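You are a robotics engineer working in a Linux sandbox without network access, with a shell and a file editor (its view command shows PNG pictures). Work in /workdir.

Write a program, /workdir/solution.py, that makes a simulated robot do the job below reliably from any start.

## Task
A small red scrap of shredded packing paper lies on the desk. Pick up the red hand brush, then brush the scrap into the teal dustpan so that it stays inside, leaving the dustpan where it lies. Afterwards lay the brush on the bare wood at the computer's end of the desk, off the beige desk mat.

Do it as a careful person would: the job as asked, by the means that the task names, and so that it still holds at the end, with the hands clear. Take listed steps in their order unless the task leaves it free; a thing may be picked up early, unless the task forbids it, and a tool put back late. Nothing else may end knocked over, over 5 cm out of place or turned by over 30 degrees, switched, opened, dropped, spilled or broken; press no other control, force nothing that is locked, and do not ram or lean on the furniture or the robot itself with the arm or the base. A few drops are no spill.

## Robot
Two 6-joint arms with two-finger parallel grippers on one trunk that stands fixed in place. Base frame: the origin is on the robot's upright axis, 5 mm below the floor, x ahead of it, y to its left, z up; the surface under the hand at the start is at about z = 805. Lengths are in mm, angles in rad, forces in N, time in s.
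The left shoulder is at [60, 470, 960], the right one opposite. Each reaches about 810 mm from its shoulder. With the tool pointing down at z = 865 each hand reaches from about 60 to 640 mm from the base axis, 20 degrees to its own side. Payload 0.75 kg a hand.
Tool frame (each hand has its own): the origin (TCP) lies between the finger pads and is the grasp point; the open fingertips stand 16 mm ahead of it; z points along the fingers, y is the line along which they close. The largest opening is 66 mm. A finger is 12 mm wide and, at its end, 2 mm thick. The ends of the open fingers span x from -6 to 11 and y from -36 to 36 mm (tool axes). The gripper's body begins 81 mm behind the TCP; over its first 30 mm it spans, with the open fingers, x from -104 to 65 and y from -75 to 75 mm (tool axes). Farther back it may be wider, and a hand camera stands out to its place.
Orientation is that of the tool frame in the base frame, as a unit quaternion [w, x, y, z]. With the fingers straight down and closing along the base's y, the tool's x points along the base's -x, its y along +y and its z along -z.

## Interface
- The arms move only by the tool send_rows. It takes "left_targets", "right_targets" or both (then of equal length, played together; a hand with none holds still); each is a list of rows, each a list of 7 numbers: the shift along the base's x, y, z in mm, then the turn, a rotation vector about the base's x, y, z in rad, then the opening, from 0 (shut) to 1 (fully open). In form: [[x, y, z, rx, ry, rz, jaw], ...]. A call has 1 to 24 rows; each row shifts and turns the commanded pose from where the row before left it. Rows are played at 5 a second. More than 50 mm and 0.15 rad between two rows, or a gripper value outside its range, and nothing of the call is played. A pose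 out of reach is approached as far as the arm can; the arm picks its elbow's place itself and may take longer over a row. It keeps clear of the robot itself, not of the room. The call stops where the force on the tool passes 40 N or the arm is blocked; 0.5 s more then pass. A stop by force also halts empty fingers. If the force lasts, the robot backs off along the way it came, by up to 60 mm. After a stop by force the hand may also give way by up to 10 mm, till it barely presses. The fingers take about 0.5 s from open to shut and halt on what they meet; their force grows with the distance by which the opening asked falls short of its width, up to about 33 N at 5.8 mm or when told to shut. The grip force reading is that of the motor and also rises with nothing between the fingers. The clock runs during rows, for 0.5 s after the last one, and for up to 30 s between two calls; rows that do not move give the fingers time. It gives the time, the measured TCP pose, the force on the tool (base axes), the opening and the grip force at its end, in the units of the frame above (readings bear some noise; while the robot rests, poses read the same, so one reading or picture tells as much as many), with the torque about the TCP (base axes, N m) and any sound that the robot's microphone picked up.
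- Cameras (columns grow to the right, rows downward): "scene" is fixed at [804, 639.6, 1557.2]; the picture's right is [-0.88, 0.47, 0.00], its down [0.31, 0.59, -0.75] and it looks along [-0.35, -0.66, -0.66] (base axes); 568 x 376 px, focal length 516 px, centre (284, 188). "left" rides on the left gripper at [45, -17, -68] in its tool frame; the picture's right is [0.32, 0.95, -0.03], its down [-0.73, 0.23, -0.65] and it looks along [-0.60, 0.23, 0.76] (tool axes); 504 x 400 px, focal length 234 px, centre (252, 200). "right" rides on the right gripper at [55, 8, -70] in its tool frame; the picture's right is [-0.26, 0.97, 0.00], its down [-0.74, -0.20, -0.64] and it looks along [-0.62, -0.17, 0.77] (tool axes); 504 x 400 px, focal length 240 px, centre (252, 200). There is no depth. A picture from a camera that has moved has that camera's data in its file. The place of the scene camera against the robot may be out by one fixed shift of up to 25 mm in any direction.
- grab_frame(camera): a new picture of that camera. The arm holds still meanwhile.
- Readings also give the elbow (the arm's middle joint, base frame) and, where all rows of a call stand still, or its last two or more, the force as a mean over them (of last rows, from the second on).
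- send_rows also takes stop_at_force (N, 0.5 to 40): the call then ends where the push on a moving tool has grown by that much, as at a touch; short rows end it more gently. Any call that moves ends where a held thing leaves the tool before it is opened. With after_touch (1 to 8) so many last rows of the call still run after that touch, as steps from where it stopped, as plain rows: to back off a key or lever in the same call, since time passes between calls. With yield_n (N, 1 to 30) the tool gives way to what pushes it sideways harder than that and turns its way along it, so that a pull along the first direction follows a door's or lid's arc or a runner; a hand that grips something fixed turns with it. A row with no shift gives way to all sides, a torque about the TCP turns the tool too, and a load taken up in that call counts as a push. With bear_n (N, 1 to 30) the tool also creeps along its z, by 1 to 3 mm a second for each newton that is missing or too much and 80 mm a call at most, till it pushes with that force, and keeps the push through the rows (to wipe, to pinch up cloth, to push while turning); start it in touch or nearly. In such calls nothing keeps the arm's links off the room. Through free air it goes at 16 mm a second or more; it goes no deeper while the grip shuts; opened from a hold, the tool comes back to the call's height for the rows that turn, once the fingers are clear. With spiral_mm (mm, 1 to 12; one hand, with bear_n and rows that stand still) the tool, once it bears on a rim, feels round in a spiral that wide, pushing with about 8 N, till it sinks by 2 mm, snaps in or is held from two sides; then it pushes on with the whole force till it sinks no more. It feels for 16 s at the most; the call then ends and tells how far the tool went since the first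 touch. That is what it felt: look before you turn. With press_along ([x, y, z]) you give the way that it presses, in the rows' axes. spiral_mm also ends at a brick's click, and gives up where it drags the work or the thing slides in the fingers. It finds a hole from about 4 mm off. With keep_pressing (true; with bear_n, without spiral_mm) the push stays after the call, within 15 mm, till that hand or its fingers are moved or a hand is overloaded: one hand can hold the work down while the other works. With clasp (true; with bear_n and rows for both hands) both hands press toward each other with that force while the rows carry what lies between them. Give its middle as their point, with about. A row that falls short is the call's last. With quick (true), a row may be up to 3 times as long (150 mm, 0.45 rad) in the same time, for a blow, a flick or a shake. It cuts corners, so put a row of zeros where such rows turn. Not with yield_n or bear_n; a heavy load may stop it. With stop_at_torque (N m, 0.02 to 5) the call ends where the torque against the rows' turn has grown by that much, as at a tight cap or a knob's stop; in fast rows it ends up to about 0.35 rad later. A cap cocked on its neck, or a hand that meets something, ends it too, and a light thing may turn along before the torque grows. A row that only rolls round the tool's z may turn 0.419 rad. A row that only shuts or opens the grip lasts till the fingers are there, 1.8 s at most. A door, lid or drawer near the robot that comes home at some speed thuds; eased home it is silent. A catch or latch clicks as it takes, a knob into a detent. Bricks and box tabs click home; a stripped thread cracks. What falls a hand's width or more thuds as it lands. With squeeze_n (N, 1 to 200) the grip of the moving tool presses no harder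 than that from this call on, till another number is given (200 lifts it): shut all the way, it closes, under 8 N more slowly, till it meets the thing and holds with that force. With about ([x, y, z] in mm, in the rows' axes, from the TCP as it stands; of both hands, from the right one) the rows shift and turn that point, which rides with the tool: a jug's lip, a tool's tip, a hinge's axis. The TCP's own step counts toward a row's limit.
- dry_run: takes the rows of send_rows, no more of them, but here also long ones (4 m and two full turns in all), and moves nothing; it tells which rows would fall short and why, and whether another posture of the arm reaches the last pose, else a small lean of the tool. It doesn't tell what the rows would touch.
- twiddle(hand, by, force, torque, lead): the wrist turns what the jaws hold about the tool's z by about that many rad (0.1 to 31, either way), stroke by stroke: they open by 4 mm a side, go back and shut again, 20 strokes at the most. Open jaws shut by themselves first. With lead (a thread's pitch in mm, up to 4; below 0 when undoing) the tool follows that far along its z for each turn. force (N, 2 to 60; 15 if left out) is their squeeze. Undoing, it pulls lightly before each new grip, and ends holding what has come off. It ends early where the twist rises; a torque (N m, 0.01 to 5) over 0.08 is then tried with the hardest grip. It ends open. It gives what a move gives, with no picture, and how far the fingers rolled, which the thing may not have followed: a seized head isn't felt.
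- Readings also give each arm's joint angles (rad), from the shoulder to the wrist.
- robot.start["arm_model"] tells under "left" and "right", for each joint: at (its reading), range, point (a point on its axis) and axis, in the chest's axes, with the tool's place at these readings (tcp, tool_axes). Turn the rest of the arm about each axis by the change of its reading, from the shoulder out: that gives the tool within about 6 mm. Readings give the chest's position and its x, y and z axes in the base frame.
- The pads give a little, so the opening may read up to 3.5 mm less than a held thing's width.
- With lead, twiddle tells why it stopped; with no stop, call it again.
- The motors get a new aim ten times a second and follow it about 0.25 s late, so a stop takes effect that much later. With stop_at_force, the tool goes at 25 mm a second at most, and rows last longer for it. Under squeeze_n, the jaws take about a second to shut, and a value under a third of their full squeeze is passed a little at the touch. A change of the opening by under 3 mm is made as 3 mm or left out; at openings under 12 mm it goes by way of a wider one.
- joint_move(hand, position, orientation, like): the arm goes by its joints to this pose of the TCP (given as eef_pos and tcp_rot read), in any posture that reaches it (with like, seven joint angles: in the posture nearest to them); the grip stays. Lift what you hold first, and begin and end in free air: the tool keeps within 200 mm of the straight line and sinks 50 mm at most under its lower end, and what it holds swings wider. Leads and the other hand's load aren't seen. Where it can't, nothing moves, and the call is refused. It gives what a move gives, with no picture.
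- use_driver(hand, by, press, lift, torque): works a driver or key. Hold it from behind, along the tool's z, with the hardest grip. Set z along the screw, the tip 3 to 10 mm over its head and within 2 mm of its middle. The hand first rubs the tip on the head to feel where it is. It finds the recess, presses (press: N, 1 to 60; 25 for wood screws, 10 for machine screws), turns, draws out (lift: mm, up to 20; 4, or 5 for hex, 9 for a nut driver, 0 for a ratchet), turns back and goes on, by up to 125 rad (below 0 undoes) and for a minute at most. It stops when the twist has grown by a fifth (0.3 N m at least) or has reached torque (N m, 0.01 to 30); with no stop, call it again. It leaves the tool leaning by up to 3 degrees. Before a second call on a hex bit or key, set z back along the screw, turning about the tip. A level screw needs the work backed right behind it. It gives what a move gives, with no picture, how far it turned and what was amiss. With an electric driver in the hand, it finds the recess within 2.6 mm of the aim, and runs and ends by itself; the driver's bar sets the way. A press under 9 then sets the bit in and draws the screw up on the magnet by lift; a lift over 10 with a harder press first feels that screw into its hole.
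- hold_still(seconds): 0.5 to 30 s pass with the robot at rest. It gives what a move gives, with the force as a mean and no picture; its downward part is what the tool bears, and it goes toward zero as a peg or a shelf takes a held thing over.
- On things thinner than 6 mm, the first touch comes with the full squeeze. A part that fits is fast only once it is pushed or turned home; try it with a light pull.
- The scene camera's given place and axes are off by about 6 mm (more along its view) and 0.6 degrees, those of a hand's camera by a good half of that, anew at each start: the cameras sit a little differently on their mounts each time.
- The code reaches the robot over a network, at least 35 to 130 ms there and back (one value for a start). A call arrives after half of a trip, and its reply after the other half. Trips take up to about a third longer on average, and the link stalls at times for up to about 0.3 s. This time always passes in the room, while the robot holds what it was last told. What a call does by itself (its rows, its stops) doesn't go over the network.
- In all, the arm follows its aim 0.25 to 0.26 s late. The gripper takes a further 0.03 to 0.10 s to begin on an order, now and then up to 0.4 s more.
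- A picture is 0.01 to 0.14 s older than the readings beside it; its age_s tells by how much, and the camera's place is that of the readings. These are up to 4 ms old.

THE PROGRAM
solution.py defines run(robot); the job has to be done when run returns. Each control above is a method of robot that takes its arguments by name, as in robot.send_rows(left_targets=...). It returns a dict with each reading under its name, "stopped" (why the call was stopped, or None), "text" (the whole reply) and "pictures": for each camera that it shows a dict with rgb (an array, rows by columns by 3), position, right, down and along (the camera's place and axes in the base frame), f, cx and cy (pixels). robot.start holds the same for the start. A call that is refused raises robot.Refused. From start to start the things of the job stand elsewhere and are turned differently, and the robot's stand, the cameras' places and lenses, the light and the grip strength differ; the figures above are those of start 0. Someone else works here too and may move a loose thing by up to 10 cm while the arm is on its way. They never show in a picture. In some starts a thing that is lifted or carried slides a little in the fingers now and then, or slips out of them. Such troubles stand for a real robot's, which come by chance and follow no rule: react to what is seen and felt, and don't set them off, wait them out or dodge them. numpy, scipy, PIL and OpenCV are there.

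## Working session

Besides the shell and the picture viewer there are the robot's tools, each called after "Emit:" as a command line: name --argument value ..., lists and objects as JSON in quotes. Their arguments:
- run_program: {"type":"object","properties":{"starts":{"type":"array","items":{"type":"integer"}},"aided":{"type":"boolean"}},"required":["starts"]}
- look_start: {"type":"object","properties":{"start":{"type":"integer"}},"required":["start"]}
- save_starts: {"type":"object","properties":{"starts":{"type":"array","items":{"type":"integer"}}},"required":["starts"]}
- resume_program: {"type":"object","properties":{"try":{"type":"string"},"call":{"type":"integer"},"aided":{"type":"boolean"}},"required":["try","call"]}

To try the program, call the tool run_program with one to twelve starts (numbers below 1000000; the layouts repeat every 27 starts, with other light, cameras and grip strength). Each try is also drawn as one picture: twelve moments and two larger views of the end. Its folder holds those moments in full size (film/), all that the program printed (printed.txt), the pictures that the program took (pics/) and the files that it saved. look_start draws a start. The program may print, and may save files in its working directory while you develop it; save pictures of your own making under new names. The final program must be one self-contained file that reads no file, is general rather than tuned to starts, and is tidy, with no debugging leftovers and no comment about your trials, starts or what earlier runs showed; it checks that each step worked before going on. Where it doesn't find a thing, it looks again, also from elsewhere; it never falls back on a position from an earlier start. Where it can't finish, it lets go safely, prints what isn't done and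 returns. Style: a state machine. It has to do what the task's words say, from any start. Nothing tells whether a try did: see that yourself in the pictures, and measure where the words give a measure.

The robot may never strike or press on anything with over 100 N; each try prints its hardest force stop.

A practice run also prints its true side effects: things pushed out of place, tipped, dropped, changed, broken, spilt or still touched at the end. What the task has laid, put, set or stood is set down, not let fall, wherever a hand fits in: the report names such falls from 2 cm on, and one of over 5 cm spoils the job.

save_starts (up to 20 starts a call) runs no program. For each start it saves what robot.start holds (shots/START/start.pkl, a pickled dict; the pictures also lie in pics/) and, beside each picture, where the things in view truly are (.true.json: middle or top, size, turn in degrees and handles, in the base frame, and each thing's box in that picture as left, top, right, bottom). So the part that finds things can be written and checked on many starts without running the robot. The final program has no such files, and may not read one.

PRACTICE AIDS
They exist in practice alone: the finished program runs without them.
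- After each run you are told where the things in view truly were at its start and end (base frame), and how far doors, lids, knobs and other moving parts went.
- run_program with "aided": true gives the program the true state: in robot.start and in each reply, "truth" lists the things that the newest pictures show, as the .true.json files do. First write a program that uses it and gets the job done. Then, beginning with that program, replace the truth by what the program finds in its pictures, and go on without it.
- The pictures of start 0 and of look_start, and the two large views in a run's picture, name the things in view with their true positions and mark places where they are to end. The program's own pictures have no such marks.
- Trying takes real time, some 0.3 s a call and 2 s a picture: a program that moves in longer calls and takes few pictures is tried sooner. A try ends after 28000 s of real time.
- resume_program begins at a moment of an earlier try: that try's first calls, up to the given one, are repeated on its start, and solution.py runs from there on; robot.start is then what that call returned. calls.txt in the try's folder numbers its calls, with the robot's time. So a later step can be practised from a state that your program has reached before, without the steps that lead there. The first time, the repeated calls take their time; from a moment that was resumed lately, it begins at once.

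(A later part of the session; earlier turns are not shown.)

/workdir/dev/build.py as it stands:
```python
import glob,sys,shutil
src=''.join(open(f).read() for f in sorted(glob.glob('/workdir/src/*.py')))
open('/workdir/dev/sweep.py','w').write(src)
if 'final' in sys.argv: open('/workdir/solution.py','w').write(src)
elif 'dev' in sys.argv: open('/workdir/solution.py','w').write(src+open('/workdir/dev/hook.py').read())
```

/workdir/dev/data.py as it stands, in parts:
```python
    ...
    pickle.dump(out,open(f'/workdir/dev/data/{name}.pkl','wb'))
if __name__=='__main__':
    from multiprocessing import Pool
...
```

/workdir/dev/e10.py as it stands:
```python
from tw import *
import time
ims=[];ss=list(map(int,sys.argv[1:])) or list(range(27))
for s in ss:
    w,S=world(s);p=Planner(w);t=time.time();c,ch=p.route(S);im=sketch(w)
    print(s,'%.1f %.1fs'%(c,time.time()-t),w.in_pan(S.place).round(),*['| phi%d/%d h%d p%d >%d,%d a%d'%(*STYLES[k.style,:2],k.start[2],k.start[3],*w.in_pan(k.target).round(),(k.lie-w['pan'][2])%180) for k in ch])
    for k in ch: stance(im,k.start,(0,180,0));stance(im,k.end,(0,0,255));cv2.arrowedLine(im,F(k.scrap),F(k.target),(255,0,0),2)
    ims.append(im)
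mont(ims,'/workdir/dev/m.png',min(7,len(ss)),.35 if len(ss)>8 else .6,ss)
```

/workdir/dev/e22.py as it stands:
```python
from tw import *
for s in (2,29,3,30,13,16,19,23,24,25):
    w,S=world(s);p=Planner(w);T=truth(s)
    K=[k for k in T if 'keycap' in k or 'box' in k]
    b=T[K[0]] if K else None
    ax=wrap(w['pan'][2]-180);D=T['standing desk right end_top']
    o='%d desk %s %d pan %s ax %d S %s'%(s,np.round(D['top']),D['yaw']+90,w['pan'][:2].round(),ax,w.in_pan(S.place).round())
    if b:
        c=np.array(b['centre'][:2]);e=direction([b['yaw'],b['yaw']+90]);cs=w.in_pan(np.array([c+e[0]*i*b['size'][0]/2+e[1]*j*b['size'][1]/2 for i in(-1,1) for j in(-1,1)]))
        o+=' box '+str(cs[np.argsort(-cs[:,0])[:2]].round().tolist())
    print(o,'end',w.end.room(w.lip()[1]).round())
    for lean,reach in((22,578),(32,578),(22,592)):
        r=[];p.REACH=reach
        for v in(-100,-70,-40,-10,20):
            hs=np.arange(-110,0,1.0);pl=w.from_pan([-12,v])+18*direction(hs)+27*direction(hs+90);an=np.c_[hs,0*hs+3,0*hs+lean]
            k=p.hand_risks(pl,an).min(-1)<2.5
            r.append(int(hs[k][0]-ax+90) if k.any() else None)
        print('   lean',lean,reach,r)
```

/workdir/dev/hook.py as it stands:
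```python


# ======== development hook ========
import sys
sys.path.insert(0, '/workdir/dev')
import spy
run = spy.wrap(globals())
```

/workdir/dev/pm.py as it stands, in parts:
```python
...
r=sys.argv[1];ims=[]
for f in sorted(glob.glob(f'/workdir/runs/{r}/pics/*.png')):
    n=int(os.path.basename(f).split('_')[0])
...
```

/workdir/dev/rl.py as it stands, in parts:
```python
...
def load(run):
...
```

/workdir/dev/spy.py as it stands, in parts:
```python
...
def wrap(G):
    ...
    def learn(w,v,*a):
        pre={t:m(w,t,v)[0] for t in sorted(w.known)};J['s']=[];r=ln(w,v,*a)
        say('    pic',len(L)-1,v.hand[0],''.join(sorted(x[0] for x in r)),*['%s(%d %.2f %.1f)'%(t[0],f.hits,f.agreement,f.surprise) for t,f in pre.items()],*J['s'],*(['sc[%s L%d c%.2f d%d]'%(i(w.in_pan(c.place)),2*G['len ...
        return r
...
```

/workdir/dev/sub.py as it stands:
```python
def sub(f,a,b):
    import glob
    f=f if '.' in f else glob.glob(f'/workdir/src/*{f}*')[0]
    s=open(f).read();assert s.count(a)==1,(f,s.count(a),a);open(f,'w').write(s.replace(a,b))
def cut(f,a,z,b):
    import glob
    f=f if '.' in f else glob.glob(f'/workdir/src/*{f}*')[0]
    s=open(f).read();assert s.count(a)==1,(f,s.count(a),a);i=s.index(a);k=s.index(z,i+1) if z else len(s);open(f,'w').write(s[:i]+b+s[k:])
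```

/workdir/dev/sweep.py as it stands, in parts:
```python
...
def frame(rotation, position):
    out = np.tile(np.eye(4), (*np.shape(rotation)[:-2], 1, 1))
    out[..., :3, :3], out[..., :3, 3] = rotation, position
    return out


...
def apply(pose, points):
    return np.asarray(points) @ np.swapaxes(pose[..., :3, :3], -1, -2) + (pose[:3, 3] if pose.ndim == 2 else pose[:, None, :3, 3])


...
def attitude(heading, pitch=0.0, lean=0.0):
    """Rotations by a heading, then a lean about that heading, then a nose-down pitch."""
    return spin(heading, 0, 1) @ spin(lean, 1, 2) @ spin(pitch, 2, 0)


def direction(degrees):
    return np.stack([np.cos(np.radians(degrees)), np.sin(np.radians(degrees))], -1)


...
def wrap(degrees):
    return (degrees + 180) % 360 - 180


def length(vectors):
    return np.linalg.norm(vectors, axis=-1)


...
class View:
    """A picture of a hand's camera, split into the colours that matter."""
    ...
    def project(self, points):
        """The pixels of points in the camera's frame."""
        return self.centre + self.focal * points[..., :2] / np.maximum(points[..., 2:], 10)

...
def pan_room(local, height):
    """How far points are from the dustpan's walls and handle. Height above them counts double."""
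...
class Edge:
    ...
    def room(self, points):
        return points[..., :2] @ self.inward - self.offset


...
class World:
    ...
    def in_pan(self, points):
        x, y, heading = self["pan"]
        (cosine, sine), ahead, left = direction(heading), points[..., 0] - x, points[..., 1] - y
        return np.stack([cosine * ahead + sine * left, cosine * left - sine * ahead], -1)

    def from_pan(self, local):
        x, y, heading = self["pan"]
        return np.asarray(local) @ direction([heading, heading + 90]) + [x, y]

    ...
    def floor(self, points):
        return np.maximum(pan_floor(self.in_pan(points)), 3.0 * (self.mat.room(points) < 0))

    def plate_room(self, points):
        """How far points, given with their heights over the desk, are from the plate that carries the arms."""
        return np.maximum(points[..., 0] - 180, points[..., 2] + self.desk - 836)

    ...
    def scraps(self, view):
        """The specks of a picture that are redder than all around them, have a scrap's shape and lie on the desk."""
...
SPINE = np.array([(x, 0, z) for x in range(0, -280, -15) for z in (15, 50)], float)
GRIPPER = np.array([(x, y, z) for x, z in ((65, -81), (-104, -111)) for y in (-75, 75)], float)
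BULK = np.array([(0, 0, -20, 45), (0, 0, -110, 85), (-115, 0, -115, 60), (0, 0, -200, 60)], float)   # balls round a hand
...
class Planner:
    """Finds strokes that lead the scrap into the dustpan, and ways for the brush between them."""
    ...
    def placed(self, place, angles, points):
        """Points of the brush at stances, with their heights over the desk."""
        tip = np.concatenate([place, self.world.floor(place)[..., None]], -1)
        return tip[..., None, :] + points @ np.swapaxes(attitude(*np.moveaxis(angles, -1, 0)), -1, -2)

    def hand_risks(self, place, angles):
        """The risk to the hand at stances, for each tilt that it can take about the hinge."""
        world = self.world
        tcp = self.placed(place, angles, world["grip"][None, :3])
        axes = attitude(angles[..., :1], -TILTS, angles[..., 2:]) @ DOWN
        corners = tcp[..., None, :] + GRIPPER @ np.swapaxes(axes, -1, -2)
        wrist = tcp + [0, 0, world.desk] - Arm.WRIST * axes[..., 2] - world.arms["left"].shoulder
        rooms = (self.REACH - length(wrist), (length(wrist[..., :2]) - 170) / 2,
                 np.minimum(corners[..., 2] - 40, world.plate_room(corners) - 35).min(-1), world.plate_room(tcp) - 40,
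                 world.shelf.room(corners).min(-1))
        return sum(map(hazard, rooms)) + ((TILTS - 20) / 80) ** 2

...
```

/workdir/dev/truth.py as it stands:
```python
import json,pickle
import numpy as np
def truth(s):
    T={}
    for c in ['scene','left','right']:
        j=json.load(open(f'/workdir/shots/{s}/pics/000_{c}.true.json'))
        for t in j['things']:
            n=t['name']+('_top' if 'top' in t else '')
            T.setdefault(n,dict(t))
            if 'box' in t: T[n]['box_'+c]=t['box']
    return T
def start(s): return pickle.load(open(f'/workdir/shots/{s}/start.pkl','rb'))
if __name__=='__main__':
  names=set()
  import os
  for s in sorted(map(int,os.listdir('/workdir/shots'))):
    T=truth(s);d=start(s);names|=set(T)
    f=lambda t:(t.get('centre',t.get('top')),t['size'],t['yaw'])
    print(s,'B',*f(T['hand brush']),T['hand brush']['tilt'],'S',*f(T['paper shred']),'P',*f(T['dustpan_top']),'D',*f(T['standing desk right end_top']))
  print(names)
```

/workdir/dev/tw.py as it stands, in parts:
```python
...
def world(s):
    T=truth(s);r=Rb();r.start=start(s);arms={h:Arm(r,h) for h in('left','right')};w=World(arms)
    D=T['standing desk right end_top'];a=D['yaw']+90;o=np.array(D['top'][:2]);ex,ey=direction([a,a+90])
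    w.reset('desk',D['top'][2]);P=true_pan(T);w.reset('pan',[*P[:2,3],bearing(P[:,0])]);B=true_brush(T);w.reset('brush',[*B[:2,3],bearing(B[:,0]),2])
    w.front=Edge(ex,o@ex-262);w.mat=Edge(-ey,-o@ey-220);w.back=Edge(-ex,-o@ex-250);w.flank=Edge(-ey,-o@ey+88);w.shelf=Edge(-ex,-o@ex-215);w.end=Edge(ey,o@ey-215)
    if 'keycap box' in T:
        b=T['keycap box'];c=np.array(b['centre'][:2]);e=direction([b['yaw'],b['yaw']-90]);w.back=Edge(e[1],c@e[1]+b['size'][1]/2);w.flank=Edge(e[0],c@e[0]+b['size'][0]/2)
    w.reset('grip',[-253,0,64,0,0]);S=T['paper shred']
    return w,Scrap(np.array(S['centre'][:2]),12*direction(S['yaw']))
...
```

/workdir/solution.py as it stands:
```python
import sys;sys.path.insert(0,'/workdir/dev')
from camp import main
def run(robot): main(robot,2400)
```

View /workdir/dev/m.png

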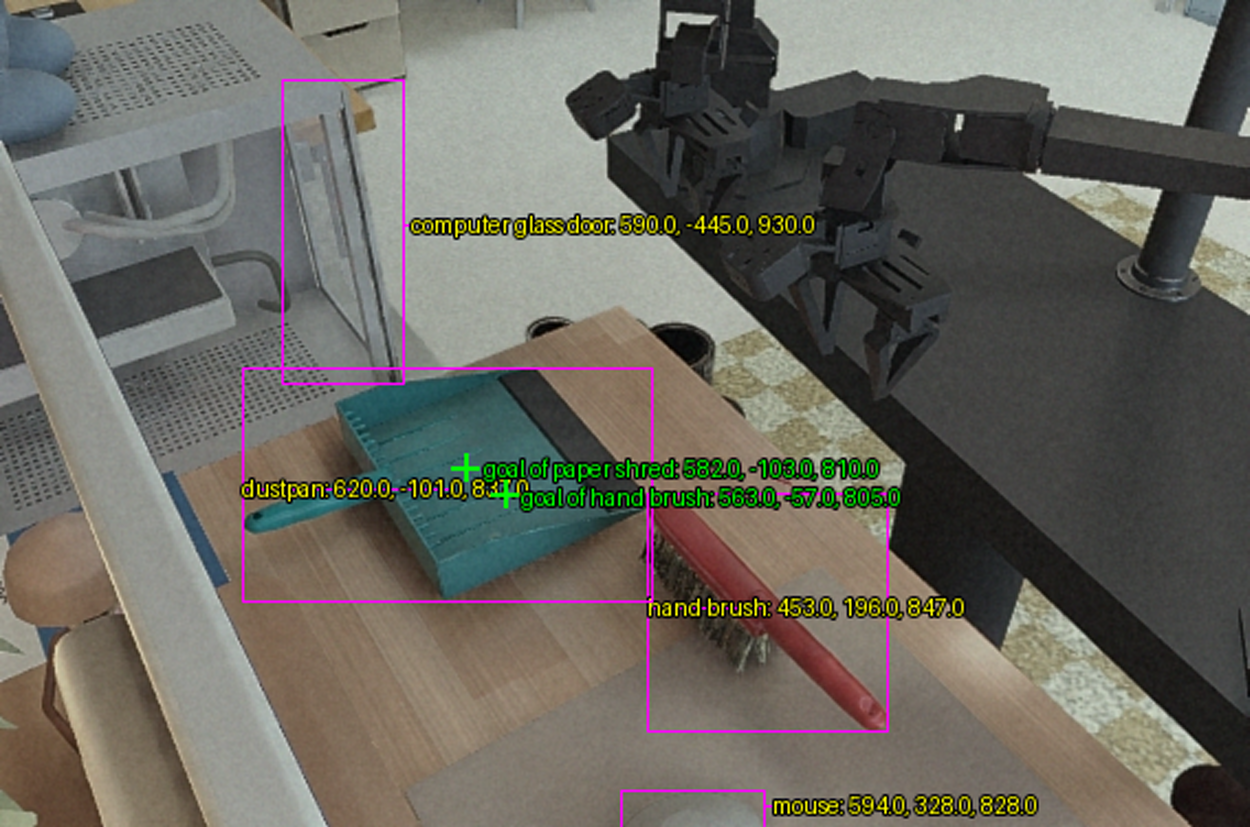

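```bash
cd /workdir/dev; python - <<'E'
from sub import *
sub('plan',"GRIPPER = np.array([(x, y, z) for x, z in ((65, -81), (-104, -111)) for y in (-75, 75)], float)",
"GRIPPER = np.array([(x, side * y, z) for x, y, z in ((65, 55, -81), (-104, 75, -111)) for side in (-1, 1)], float)")
sub('plan',"""        rooms = (self.REACH - length(wrist), (length(wrist[..., :2]) - 170) / 2,
                 np.minimum(corners[..., 2] - 40, world.plate_room(corners) - 35).min(-1), world.plate_room(tcp) - 40,
                 world.shelf.room(corners).min(-1))
""","""        low = corners[..., :2, :]
        under = (low[..., 2] - 17, world.plate_room(low) - 35, pan_room(world.in_pan(low), low[..., 2]) - 20,
                 np.maximum(world.mat.room(low) + self.FREE_MAT, low[..., 2] - 50))
        rooms = (self.REACH - length(wrist), (length(wrist[..., :2]) - 170) / 2, np.min(under, (0, -1)),
                 world.plate_room(tcp) - 40, world.shelf.room(corners).min(-1))
""")
E
python build.py; sed -i 's/(2,29,3,30,13/(2,3,13/; s/((22,578),(32,578),(22,592))/((22,578),(15,578))/; s/(-100,-70,-40,-10,20)/(-100,-70,-40,-10,20,50,80)/' e22.py; python e22.py | cut -c1-90
```

```text
2 desk [559. -61. 795.] 0 pan [707. -97.] ax -1 S [376. -89.] end 57.0
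   lean 22 578 [8, 9, 11, 11, 13, 15, 17]
   lean 15 578 [12, 13, 14, 14, 16, 18, 20]
3 desk [543. -88. 803.] -1 pan [ 742. -182.] ax -5 S [410. -62.] end 3.0
   lean 22 578 [22, 24, 26, 29, 33, 43, None]
   lean 15 578 [25, 26, 28, 30, 34, 39, None]
13 desk [ 517. -142.  790.] -5 pan [ 675. -251.] ax -10 S [ 381. -144.] end -1.0
   lean 22 578 [22, 24, 26, 29, 34, None, None]
   lean 15 578 [25, 26, 28, 31, 34, 41, None]
16 desk [ 493. -132.  806.] -3 pan [ 674. -218.] ax 0 S [ 346. -239.] end 17.0
   lean 22 578 [8, 9, 11, 14, 18, 24, None]
   lean 15 578 [11, 12, 14, 16, 19, 24, 33]
19 desk [ 485. -123.  797.] -5 pan [ 627. -209.] ax -2 S [347. -47.] end 20.0
   lean 22 578 [1, 4, 5, 7, 10, 13, 18]
   lean 15 578 [5, 7, 8, 10, 12, 15, 19]
23 desk [520. -98. 798.] -3 pan [ 671. -221.] ax -21 S [ 413. -102.] end -16.0
   lean 22 578 [34, 34, 35, 36, 37, 40, 44]
   lean 15 578 [37, 37, 37, 38, 39, 41, 44]
24 desk [550.   2. 796.] 2 pan [708. -57.] ax -2 S [ 306. -140.] end 29.0
   lean 22 578 [8, 9, 10, 11, 12, 13, 15]
   lean 15 578 [12, 13, 13, 14, 15, 16, 18]
25 desk [506. -98. 805.] 0 pan [ 720. -173.] ax 0 S [398.  -4.] end 18.0
   lean 22 578 [13, 13, 15, 18, 21, 27, None]
   lean 15 578 [16, 16, 18, 20, 23, 27, 34]
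```

```bash
cd /workdir/dev; cat > e23.py <<'E'
from tw import *
np.set_printoptions(suppress=True,linewidth=200)
for s in (23,3,2):
  w,S=world(s);p=Planner(w);ax=wrap(w['pan'][2]-180);T=truth(s);D=T['standing desk right end_top'];o=np.array(D['top'][:2]);E=direction([D['yaw']+90,D['yaw']+180])
  h=ax-90+(25 if s!=2 else 5);place=w.from_pan([-12,0])+18*direction(h)+27*direction(h+90);angles=np.array([h,3,22])
  tcp = p.placed(place, angles, w["grip"][None, :3])
  axes = attitude(angles[..., :1], -TILTS, angles[..., 2:]) @ DOWN
  corners = tcp[..., None, :] + GRIPPER @ np.swapaxes(axes, -1, -2)
  wrist = tcp + [0, 0, w.desk] - Arm.WRIST * axes[..., 2] - w.arms["left"].shoulder
  print(s,'tip',(E@(place-o)).round(),'tcp',(E@(tcp[0,:2]-o)).round(),tcp[0,2].round());print(length(wrist).round());print(corners[:,:2,2].min(1).round(),w.mat.room(corners[:,:2]).min(1).round());print(w.shelf.room(corners).min(-1).round())
for k,t in T.items():
  c=t.get('centre') or t.get('top');print(k,(E@(c[:2]-o)).round(),round(c[2]-D['top'][2]),np.round(t['size']),round(t['yaw']-D['yaw']-90))
E
python e23.py
```

```text
23 tip [ 198. -134.] tcp [139. 110.] 72.0
[740. 714. 691. 670. 652. 639. 631. 628. 631.]
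[135. 126. 114. 101.  86.  70.  53.  36.  20.] [58. 43. 29. 18.  9.  3.  1.  1.  4.]
[26. 36. 45. 52. 51. 46. 39. 32. 25.]
3 tip [244. -98.] tcp [128. 124.] 72.0
[750. 719. 690. 662. 638. 617. 602. 592. 590.]
[135. 126. 114. 101.  86.  70.  53.  36.  20.] [ 43.  28.  14.   2.  -8. -15. -19. -20. -19.]
[11. 24. 37. 50. 62. 72. 78. 71. 63.]
2 tip [189. -52.] tcp [142. 194.] 72.0
[689. 668. 649. 634. 622. 615. 612. 615. 622.]
[135. 126. 114. 101.  86.  70.  53.  36.  20.] [-25. -41. -54. -65. -74. -79. -81. -81. -77.]
[29. 37. 45. 48. 43. 36. 30. 23. 16.]
hand brush [-88. 261.] 42 [284.  36.  78.] -90
paper shred [-226.   60.] 1 [25.  5.  3.] 36
dustpan_top [ 15. -34.] 5 [143. 202.] -1
standing desk right end_top [0. 0.] 0 [340. 440.] -90Traceback (most recent call last):
  File "/workdir/dev/e23.py", line 12, in <module>
    c=t.get('centre') or t.get('top');print(k,(E@(c[:2]-o)).round(),round(c[2]-D['top'][2]),np.round(t['size']),round(t['yaw']-D['yaw']-90))
                                                                                                     ~^^^^^^^^
KeyError: 'size'
```

```bash
cd /workdir/dev; python e22.py | grep desk | cut -c1-3,58-140; python e10.py 2 3 13 16 19 23 24 25
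```

```text
2 d89.] end 57.0
3 d. -62.] end 3.0
13  [ 381. -144.] end -1.0
16  346. -239.] end 17.0
19 [347. -47.] end 20.0
23 413. -102.] end -16.0
24  -140.] end 29.0
25   -4.] end 18.0
2 13.2 17.7s [376. -89.] | phi112/88 h-63 p3 >300,-178 a37 | phi88/88 h-89 p3 >180,-178 a92 | phi0/0 h-5 p12 >-32,-160 a85 | phi-15/-15 h-69 p12 >-48,-24 a21 | phi-88/-88 h-29 p10 >-32,8 a151 | phi-100/-100 h-66 p3 >115,45 a114
3 34.7 6.6s [410. -62.] | phi100/100 h-68 p3 >255,-178 a177 | phi0/0 h-8 p12 >-15,-160 a86 | phi-66/-66 h-29 p6 >-15,-8 a86 | phi-112/-88 h-59 p6 >115,24 a125
13 19.6 15.2s [ 381. -144.] | phi88/88 h-82 p3 >255,-178 a107 | phi0/0 h-13 p12 >-15,-160 a86 | phi-15/-15 h-70 p12 >-32,-92 a29 | phi-77/-77 h-65 p3 >95,45 a29
16 18.2 10.1s [ 346. -239.] | phi8/8 h-49 p12 >255,-160 a40 | phi8/8 h-4 p12 >-22,-178 a85 | phi-15/-15 h-70 p12 >-32,-45 a19 | phi-66/-66 h-41 p14 >-15,8 a19 | phi-100/-100 h-64 p3 >115,45 a19
19 16.0 14.8s [347. -47.] | phi88/88 h-75 p10 >255,-70 a106 | phi88/88 h0 p10 >255,-178 a106 | phi0/0 h-5 p12 >-32,-160 a86 | phi-15/-15 h-71 p12 >-48,8 a20 | phi-112/-88 h-64 p3 >115,24 a20
23 24.9 18.1s [ 413. -102.] | phi88/88 h-83 p3 >255,-178 a117 | phi0/0 h-24 p12 >-15,-160 a86 | phi-66/-66 h-38 p17 >-32,-8 a86 | phi-112/-88 h-66 p6 >95,45 a134
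24 11.0 11.1s [ 306. -140.] | phi88/88 h-53 p3 >255,-178 a60 | phi0/0 h-2 p12 >-22,-178 a90 | phi-15/-15 h-69 p12 >-48,24 a22 | phi-100/-100 h-66 p3 >115,70 a22
25 49.8 3.9s [398.  -4.] | phi88/88 h-37 p6 >255,-178 a142 | phi0/0 h-3 p12 >-15,-160 a86 | phi-22/-22 h-68 p12 >-15,8 a22 | phi-22/-22 h-57 p12 >-22,45 a32 | phi-112/-88 h-55 p6 >95,70 a32
```

View /workdir/dev/m.png

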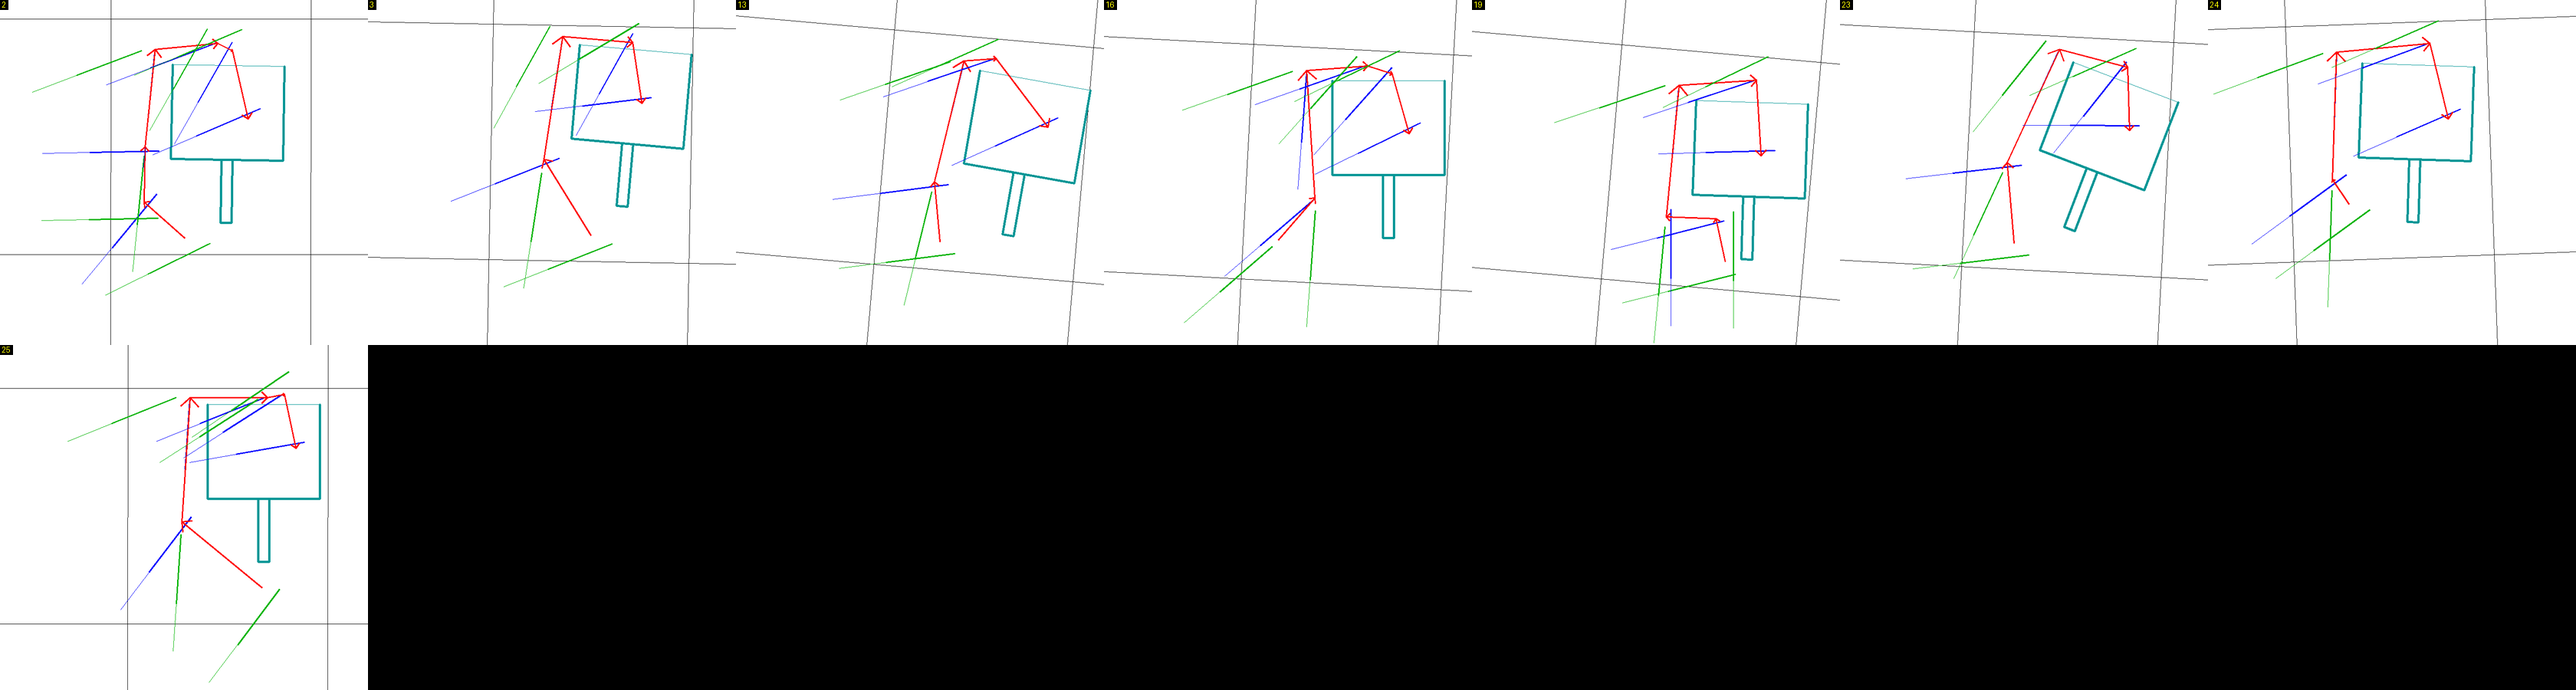

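```bash
cd /workdir
cut -c1-130 runs/051_start132/camp.txt | grep -v missed | head -60; ls runs/051_start132/pics/*.png | wc -l
```

```text
  only seen -52 33 17
  disturbed X 1 14 2 -36 42 103 14 0 -49 16 85 0 > -51 31 77 0 | 0 0 0
  only seen -52 34 18
TROUBLE approach left hand out of reach, approached as far as the arm can 18
  only seen -51 33 21
  at end 1 68 151 6 | 0 0 0
X 1 22 2 -18 33 102 14 0 -49 34 78 0 > 4 74 161 7 | 0 0 0
  only seen 196 -181 27
reset 0 162 83 -19 27 4 74 161 7 > 196 -181 59 7 | 0 0 0
  only seen 368 176 28
  only seen -21 29 32
  only seen -19 28 33
  peek 39
  uncover 42
X 1 14 11 -14 44 85 40 0 -21 29 168 7 > -4 -2 87 0 | 0 0 0
reset 1 174 -12 -30 6 -4 -2 87 0 > -32 5 83 0 | 0 0 0
  disturbed X 1 22 2 -36 46 107 14 1 -32 5 83 0 > -2 3 90 0 | 50 14 -9
  peek 56
  uncover 59
X 1 22 2 -36 46 107 14 1 -32 5 83 0 > -53 11 110 0 | -23 74 -14
stuck -53 11
stuck -23 79
  peek 82
  uncover 85
reset 0 153 90 -14 31 -3 54 90 0 > -70 67 91 0 | -52 39 1
  disturbed reset 2 127 179 -14 -11 -70 67 91 0 > 64 46 87 0 | -77 175 36
  peek 93
  uncover 93
TROUBLE uncover the scrap is not in sight 100
103
```

```bash
cd /workdir; cat > dev/po.py <<'E'
"montage by picture ordinal: po.py run scale cols n n n"
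import numpy as np,cv2,sys,glob,os
r=sys.argv[1];F=sorted(glob.glob(f'/workdir/runs/{r}/pics/*.png'))[2:];ims=[]
for n in map(int,sys.argv[4:]):
    im=cv2.resize(cv2.imread(F[n]),(504,400));cv2.putText(im,f'{n}:'+os.path.basename(F[n])[:3],(2,18),0,.7,(0,255,255),2);ims.append(im)
c=int(sys.argv[3]);ims+=[ims[0]*0]*(-len(ims)%c);k=float(sys.argv[2])
cv2.imwrite('/workdir/dev/m.png',cv2.resize(np.vstack([np.hstack(ims[i:i+c]) for i in range(0,len(ims),c)]),None,fx=k,fy=k,interpolation=cv2.INTER_AREA))
E
python dev/po.py 051_start132 .7 4 25 26 27 28 47 48 49 50 87 88 89 90
```

```text
(no output)
```

View /workdir/dev/m.png

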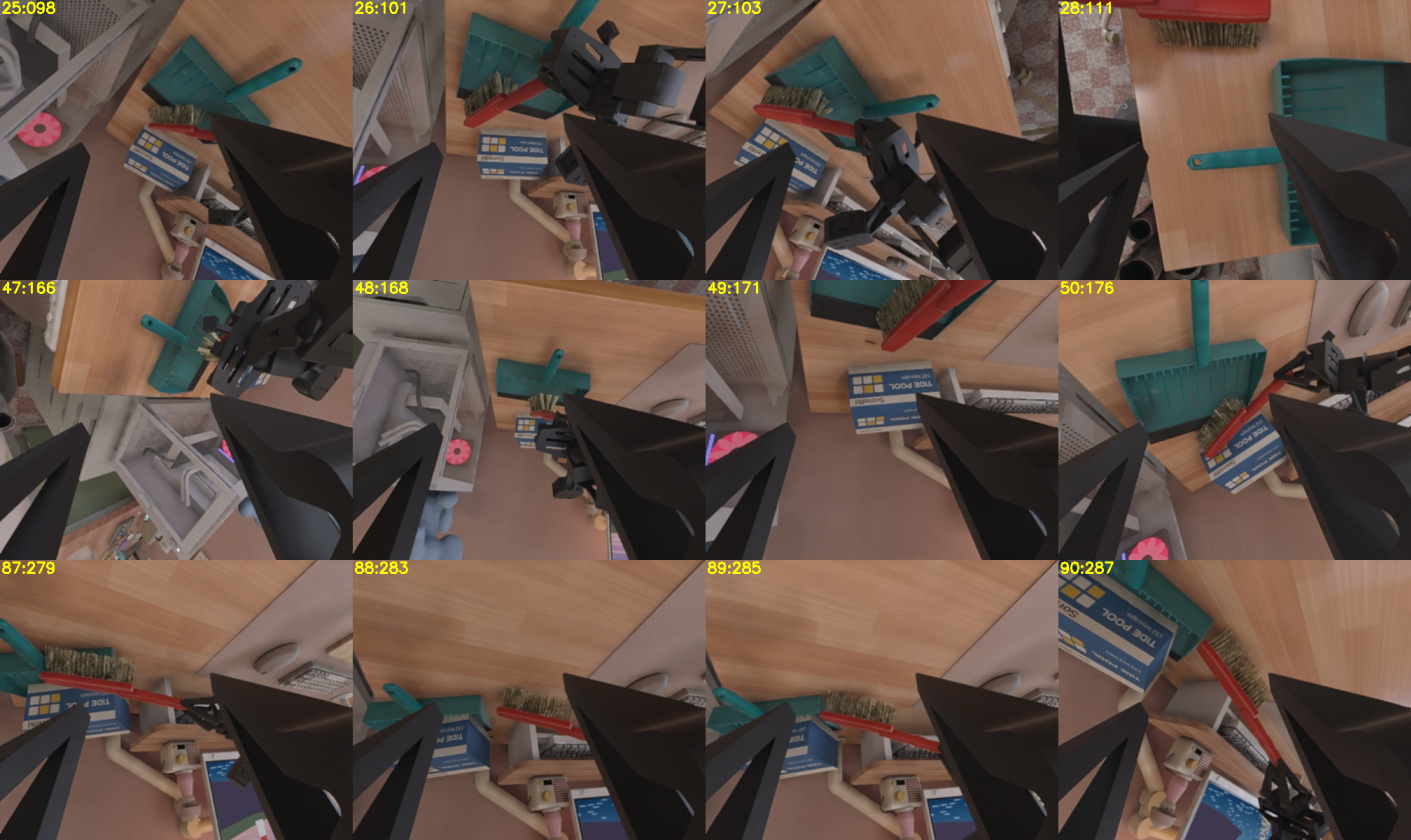

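```bash
cd /workdir/dev; cat ../runs/051_start132/pics/111_right.json | head -c 600; echo; cat > e24.py <<'E'
"detector on saved pictures, with the reported camera pose"
from tw import *
import json,glob,os
from multiprocessing import Pool
class A: joints=np.zeros(6);measured=np.eye(4)
def one(d):
    s=int(d.split('start')[1]);w,S=world(s%27);out=[]
    w.camera=lambda v:v.mount;w.relative=lambda t,v:frame(np.eye(3),[5000,0,500])
    for f in sorted(glob.glob(d+'/pics/*t.png'))[:130]:
        j=json.load(open(f[:-3]+'json'));j=j.get('camera',j) if isinstance(j.get('camera'),dict) else j
        rgb=cv2.imread(f)[...,::-1].copy();v=View('right',dict(j,rgb=rgb),{'right':A})
        n,lab,st,_=cv2.connectedComponentsWithStats(v.masks['red'].astype(np.uint8));big=((st[:,4]>500)&(np.arange(n)>0))[lab].astype(np.uint8)
        v.silhouette=lambda *a:big
        for c in w.scraps(v):
            px=v.project(apply(np.linalg.inv(v.mount),np.r_[c.place,w.desk+2+w.floor(c.place)]))
            im=cv2.resize(cv2.getRectSubPix(rgb,(40,40),tuple(px.round()+.5)),None,fx=2,fy=2)[...,::-1].copy()
            for k,t in enumerate([f'{s} {os.path.basename(f)[:3]}','L%d c%.2f'%(2*length(c.half),c.contrast)]): cv2.putText(im,t,(1,9+67*k),0,.33,(0,255,255))
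            out.append((c.contrast*(1 if c.plain else .5),im))
    return out
if __name__=='__main__':
    R=sorted(sum(Pool(2).map(one,sorted(glob.glob('/workdir/runs/%s_*'%sys.argv[1]))),[]),key=lambda e:e[0]);print(len(R))
    ims=[m for c,m in R[:200]];ims+=[ims[0]*0]*(-len(ims)%20)
    cv2.imwrite('m.png',np.vstack([np.hstack(ims[k:k+20]) for k in range(0,len(ims),20)]))
E
time python e24.py 051
```

```text
{"position": [421.2, -15.2, 1103.3], "right": [0.9981, -0.0462, 0.0405], "down": [-0.0467, -0.9988, 0.0153], "along": [0.0398, -0.0172, -0.999], "f": 280.3, "cx": 252.0, "cy": 200.0, "age_s": 0.036}
369
real	1m23.890s
user	1m46.292s
sys	0m3.837s
```

View /workdir/dev/m.png

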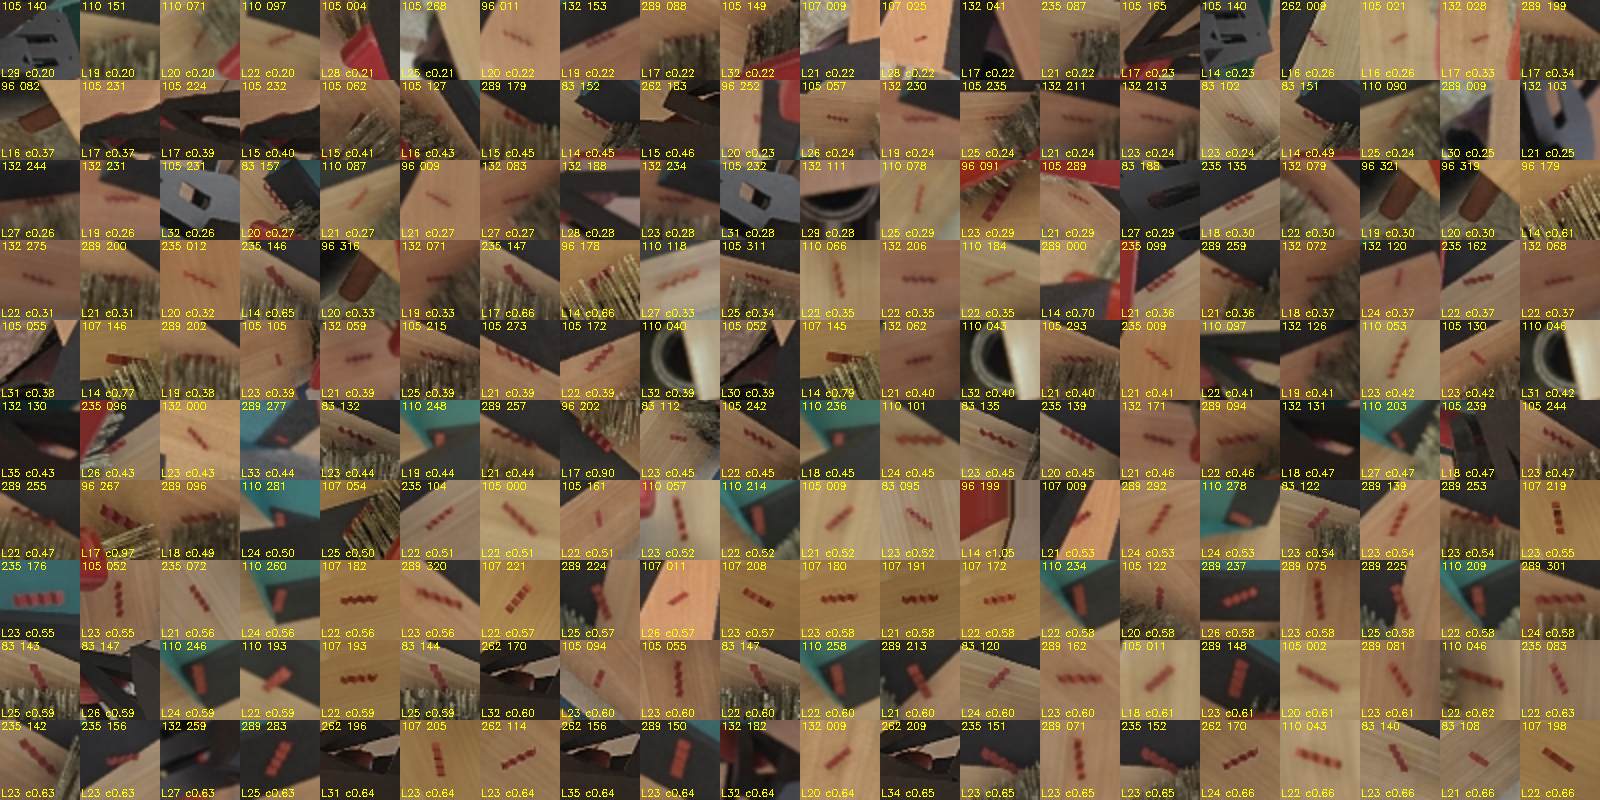

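```bash
cd /workdir; grep -h '^X' runs/051_*/camp.txt | awk '{printf "%s l%s p%s a%s sk%s phi%s pc%s w%s | %s %s a%s > %s %s a%s t%s | %s %s %s\n",$2,$3,$4,$5,$6,$7,$8,$9,$10,$11,$12,$15,$16,$17,$18,$20,$21,$22}' | sort -k1,1 -k3.2,3n | cut -c1-80
```

```text
0 l14 p11 a-14 sk24 phi100 pc14 w1 | -40 -27 a107 > 0 -2 a88 t10 | 10 1 3
0 l14 p11 a-14 sk30 phi74 pc14 w0 | -33 -29 a88 > -10 -16 a127 t0 | 2 1 0
0 l14 p2 a-18 sk18 phi83 pc40 w0 | -23 -36 a78 > 26 -22 a148 t10 | 0 0 0
0 l14 p4 a-26 sk10 phi90 pc14 w0 | -40 -29 a154 > 21 -26 a103 t10 | 0 0 0
0 l14 p4 a-26 sk23 phi83 pc40 w0 | -10 -16 a127 > -8 -14 a119 t0 | 0 0 0
0 l14 p4 a-26 sk35 phi91 pc14 w0 | -8 -12 a75 > 27 19 a87 t10 | 0 0 0
0 l14 p7 a-18 sk43 phi83 pc14 w0 | -22 -15 a86 > -4 6 a94 t0 | 3 1 -1
0 l22 p11 a-14 sk10 phi74 pc14 w1 | 0 -2 a88 > 6 -3 a101 t10 | 0 0 0
0 l22 p11 a-14 sk12 phi74 pc40 w0 | -28 -17 a62 > 11 -13 a125 t10 | 0 0 0
0 l22 p11 a-14 sk15 phi72 pc40 w0 | -10 -32 a101 > 30 -20 a170 t10 | 1 0 0
0 l22 p11 a-14 sk27 phi96 pc14 w1 | -12 -49 a138 > -9 -19 a127 t0 | 0 0 0
0 l22 p7 a-18 sk26 phi90 pc40 w0 | -32 -26 a24 > -36 -158 a100 t10 | 0 0 0
0 l30 p11 a-14 sk27 phi95 pc40 w0 | -9 -22 a73 > -8 -12 a75 t0 | 0 0 0
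0 l30 p4 a-26 sk12 phi98 pc14 w0 | -21 -37 a162 > 39 -22 a22 t10 | 0 0 0
0 l30 p4 a-26 sk42 phi89 pc14 w0 | -11 -35 a151 > 18 -9 a95 t10 | 0 0 0
0 l30 p7 a-18 sk11 phi70 pc14 w0 | -28 -18 a109 > -4 -19 a98 t0 | 0 0 0
0 l30 p7 a-18 sk27 phi93 pc14 w1 | -43 -38 a140 > 11 -3 a168 t10 | 12 3 2
1 l14 p11 a-14 sk32 phi83 pc14 w0 | -40 13 a115 > -2 41 a90 t0 | 0 0 0
1 l14 p11 a-14 sk41 phi120 pc14 w0 | 0 44 a121 > 25 43 a120 t10 | 0 0 0
1 l14 p11 a-14 sk44 phi85 pc40 w0 | -21 29 a168 > -4 -2 a87 t0 | 0 0 0
1 l14 p2 a-36 sk38 phi111 pc14 w0 | -29 34 a137 > -8 41 a119 t0 | 0 0 0
1 l14 p7 a-18 sk35 phi84 pc40 w0 | -6 37 a91 > -3 42 a90 t0 | 0 0 0
1 l14 p7 a-18 sk42 phi83 pc14 w1 | -1 21 a101 > 25 63 a132 t170 | 0 0 0
1 l22 p11 a-14 sk31 phi96 pc40 w0 | -26 19 a112 > -18 23 a78 t6 | 0 0 0
1 l22 p11 a-14 sk37 phi82 pc14 w0 | -29 7 a154 > -2 34 a90 t0 | 0 0 0
1 l22 p11 a-14 sk38 phi80 pc14 w0 | -20 4 a166 > -16 2 a88 t0 | 0 0 0
1 l22 p2 a-18 sk32 phi98 pc14 w0 | -28 29 a139 > 8 75 a165 t171 | 0 0 0
1 l22 p2 a-18 sk33 phi102 pc14 w0 | -49 34 a78 > 4 74 a161 t7 | 0 0 0
1 l22 p2 a-18 sk33 phi110 pc40 w0 | -20 15 a114 > 25 53 a11 t10 | 0 0 0
1 l22 p2 a-18 sk35 phi116 pc14 w1 | -18 29 a126 > 3 62 a156 t7 | 0 1 0
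1 l22 p2 a-18 sk40 phi115 pc14 w0 | -22 5 a95 > -3 -50 a90 t0 | 0 0 0
1 l22 p2 a-18 sk43 phi80 pc40 w0 | -11 24 a93 > -6 37 a91 t0 | -4 -3 1
1 l22 p2 a-36 sk31 phi106 pc14 w0 | -44 11 a164 > -8 48 a120 t0 | -7 -2 -2
1 l22 p2 a-36 sk40 phi90 pc14 w0 | -26 28 a37 > -2 102 a90 t1 | 0 0 0
1 l22 p2 a-36 sk46 phi107 pc14 w1 | -32 5 a83 > -53 11 a110 t0 | -23 74 -14
1 l22 p2 a-36 sk48 phi119 pc14 w0 | -25 -21 a104 > -2 -12 a90 t0 | 0 0 0
1 l22 p4 a-26 sk22 phi92 pc14 w0 | -1 40 a99 > 51 67 a97 t0 | 0 0 0
1 l22 p4 a-26 sk29 phi83 pc40 w0 | -3 45 a90 > 9 58 a93 t10 | -19 -5 -3
1 l22 p4 a-26 sk46 phi103 pc14 w0 | -21 0 a131 > -11 42 a142 t0 | 0 0 0
1 l22 p7 a-18 sk34 phi84 pc14 w0 | -33 22 a114 > -3 45 a90 t0 | 0 0 0
1 l22 p7 a-18 sk45 phi105 pc40 w0 | -36 17 a109 > -4 35 a89 t0 | 0 0 0
1 l22 p7 a-18 sk47 phi119 pc14 w1 | -2 -12 a90 > -35 -11 a92 t0 | 0 0 0
1 l30 p11 a-14 sk28 phi95 pc14 w1 | -8 41 a119 > -3 39 a89 t0 | 0 0 0
1 l30 p2 a-36 sk45 phi98 pc14 w0 | -22 24 a130 > -11 93 a136 t0 | 1 0 0
1 l30 p7 a-18 sk46 phi103 pc14 w0 | -42 -9 a133 > -11 50 a142 t0 | 0 0 0
```

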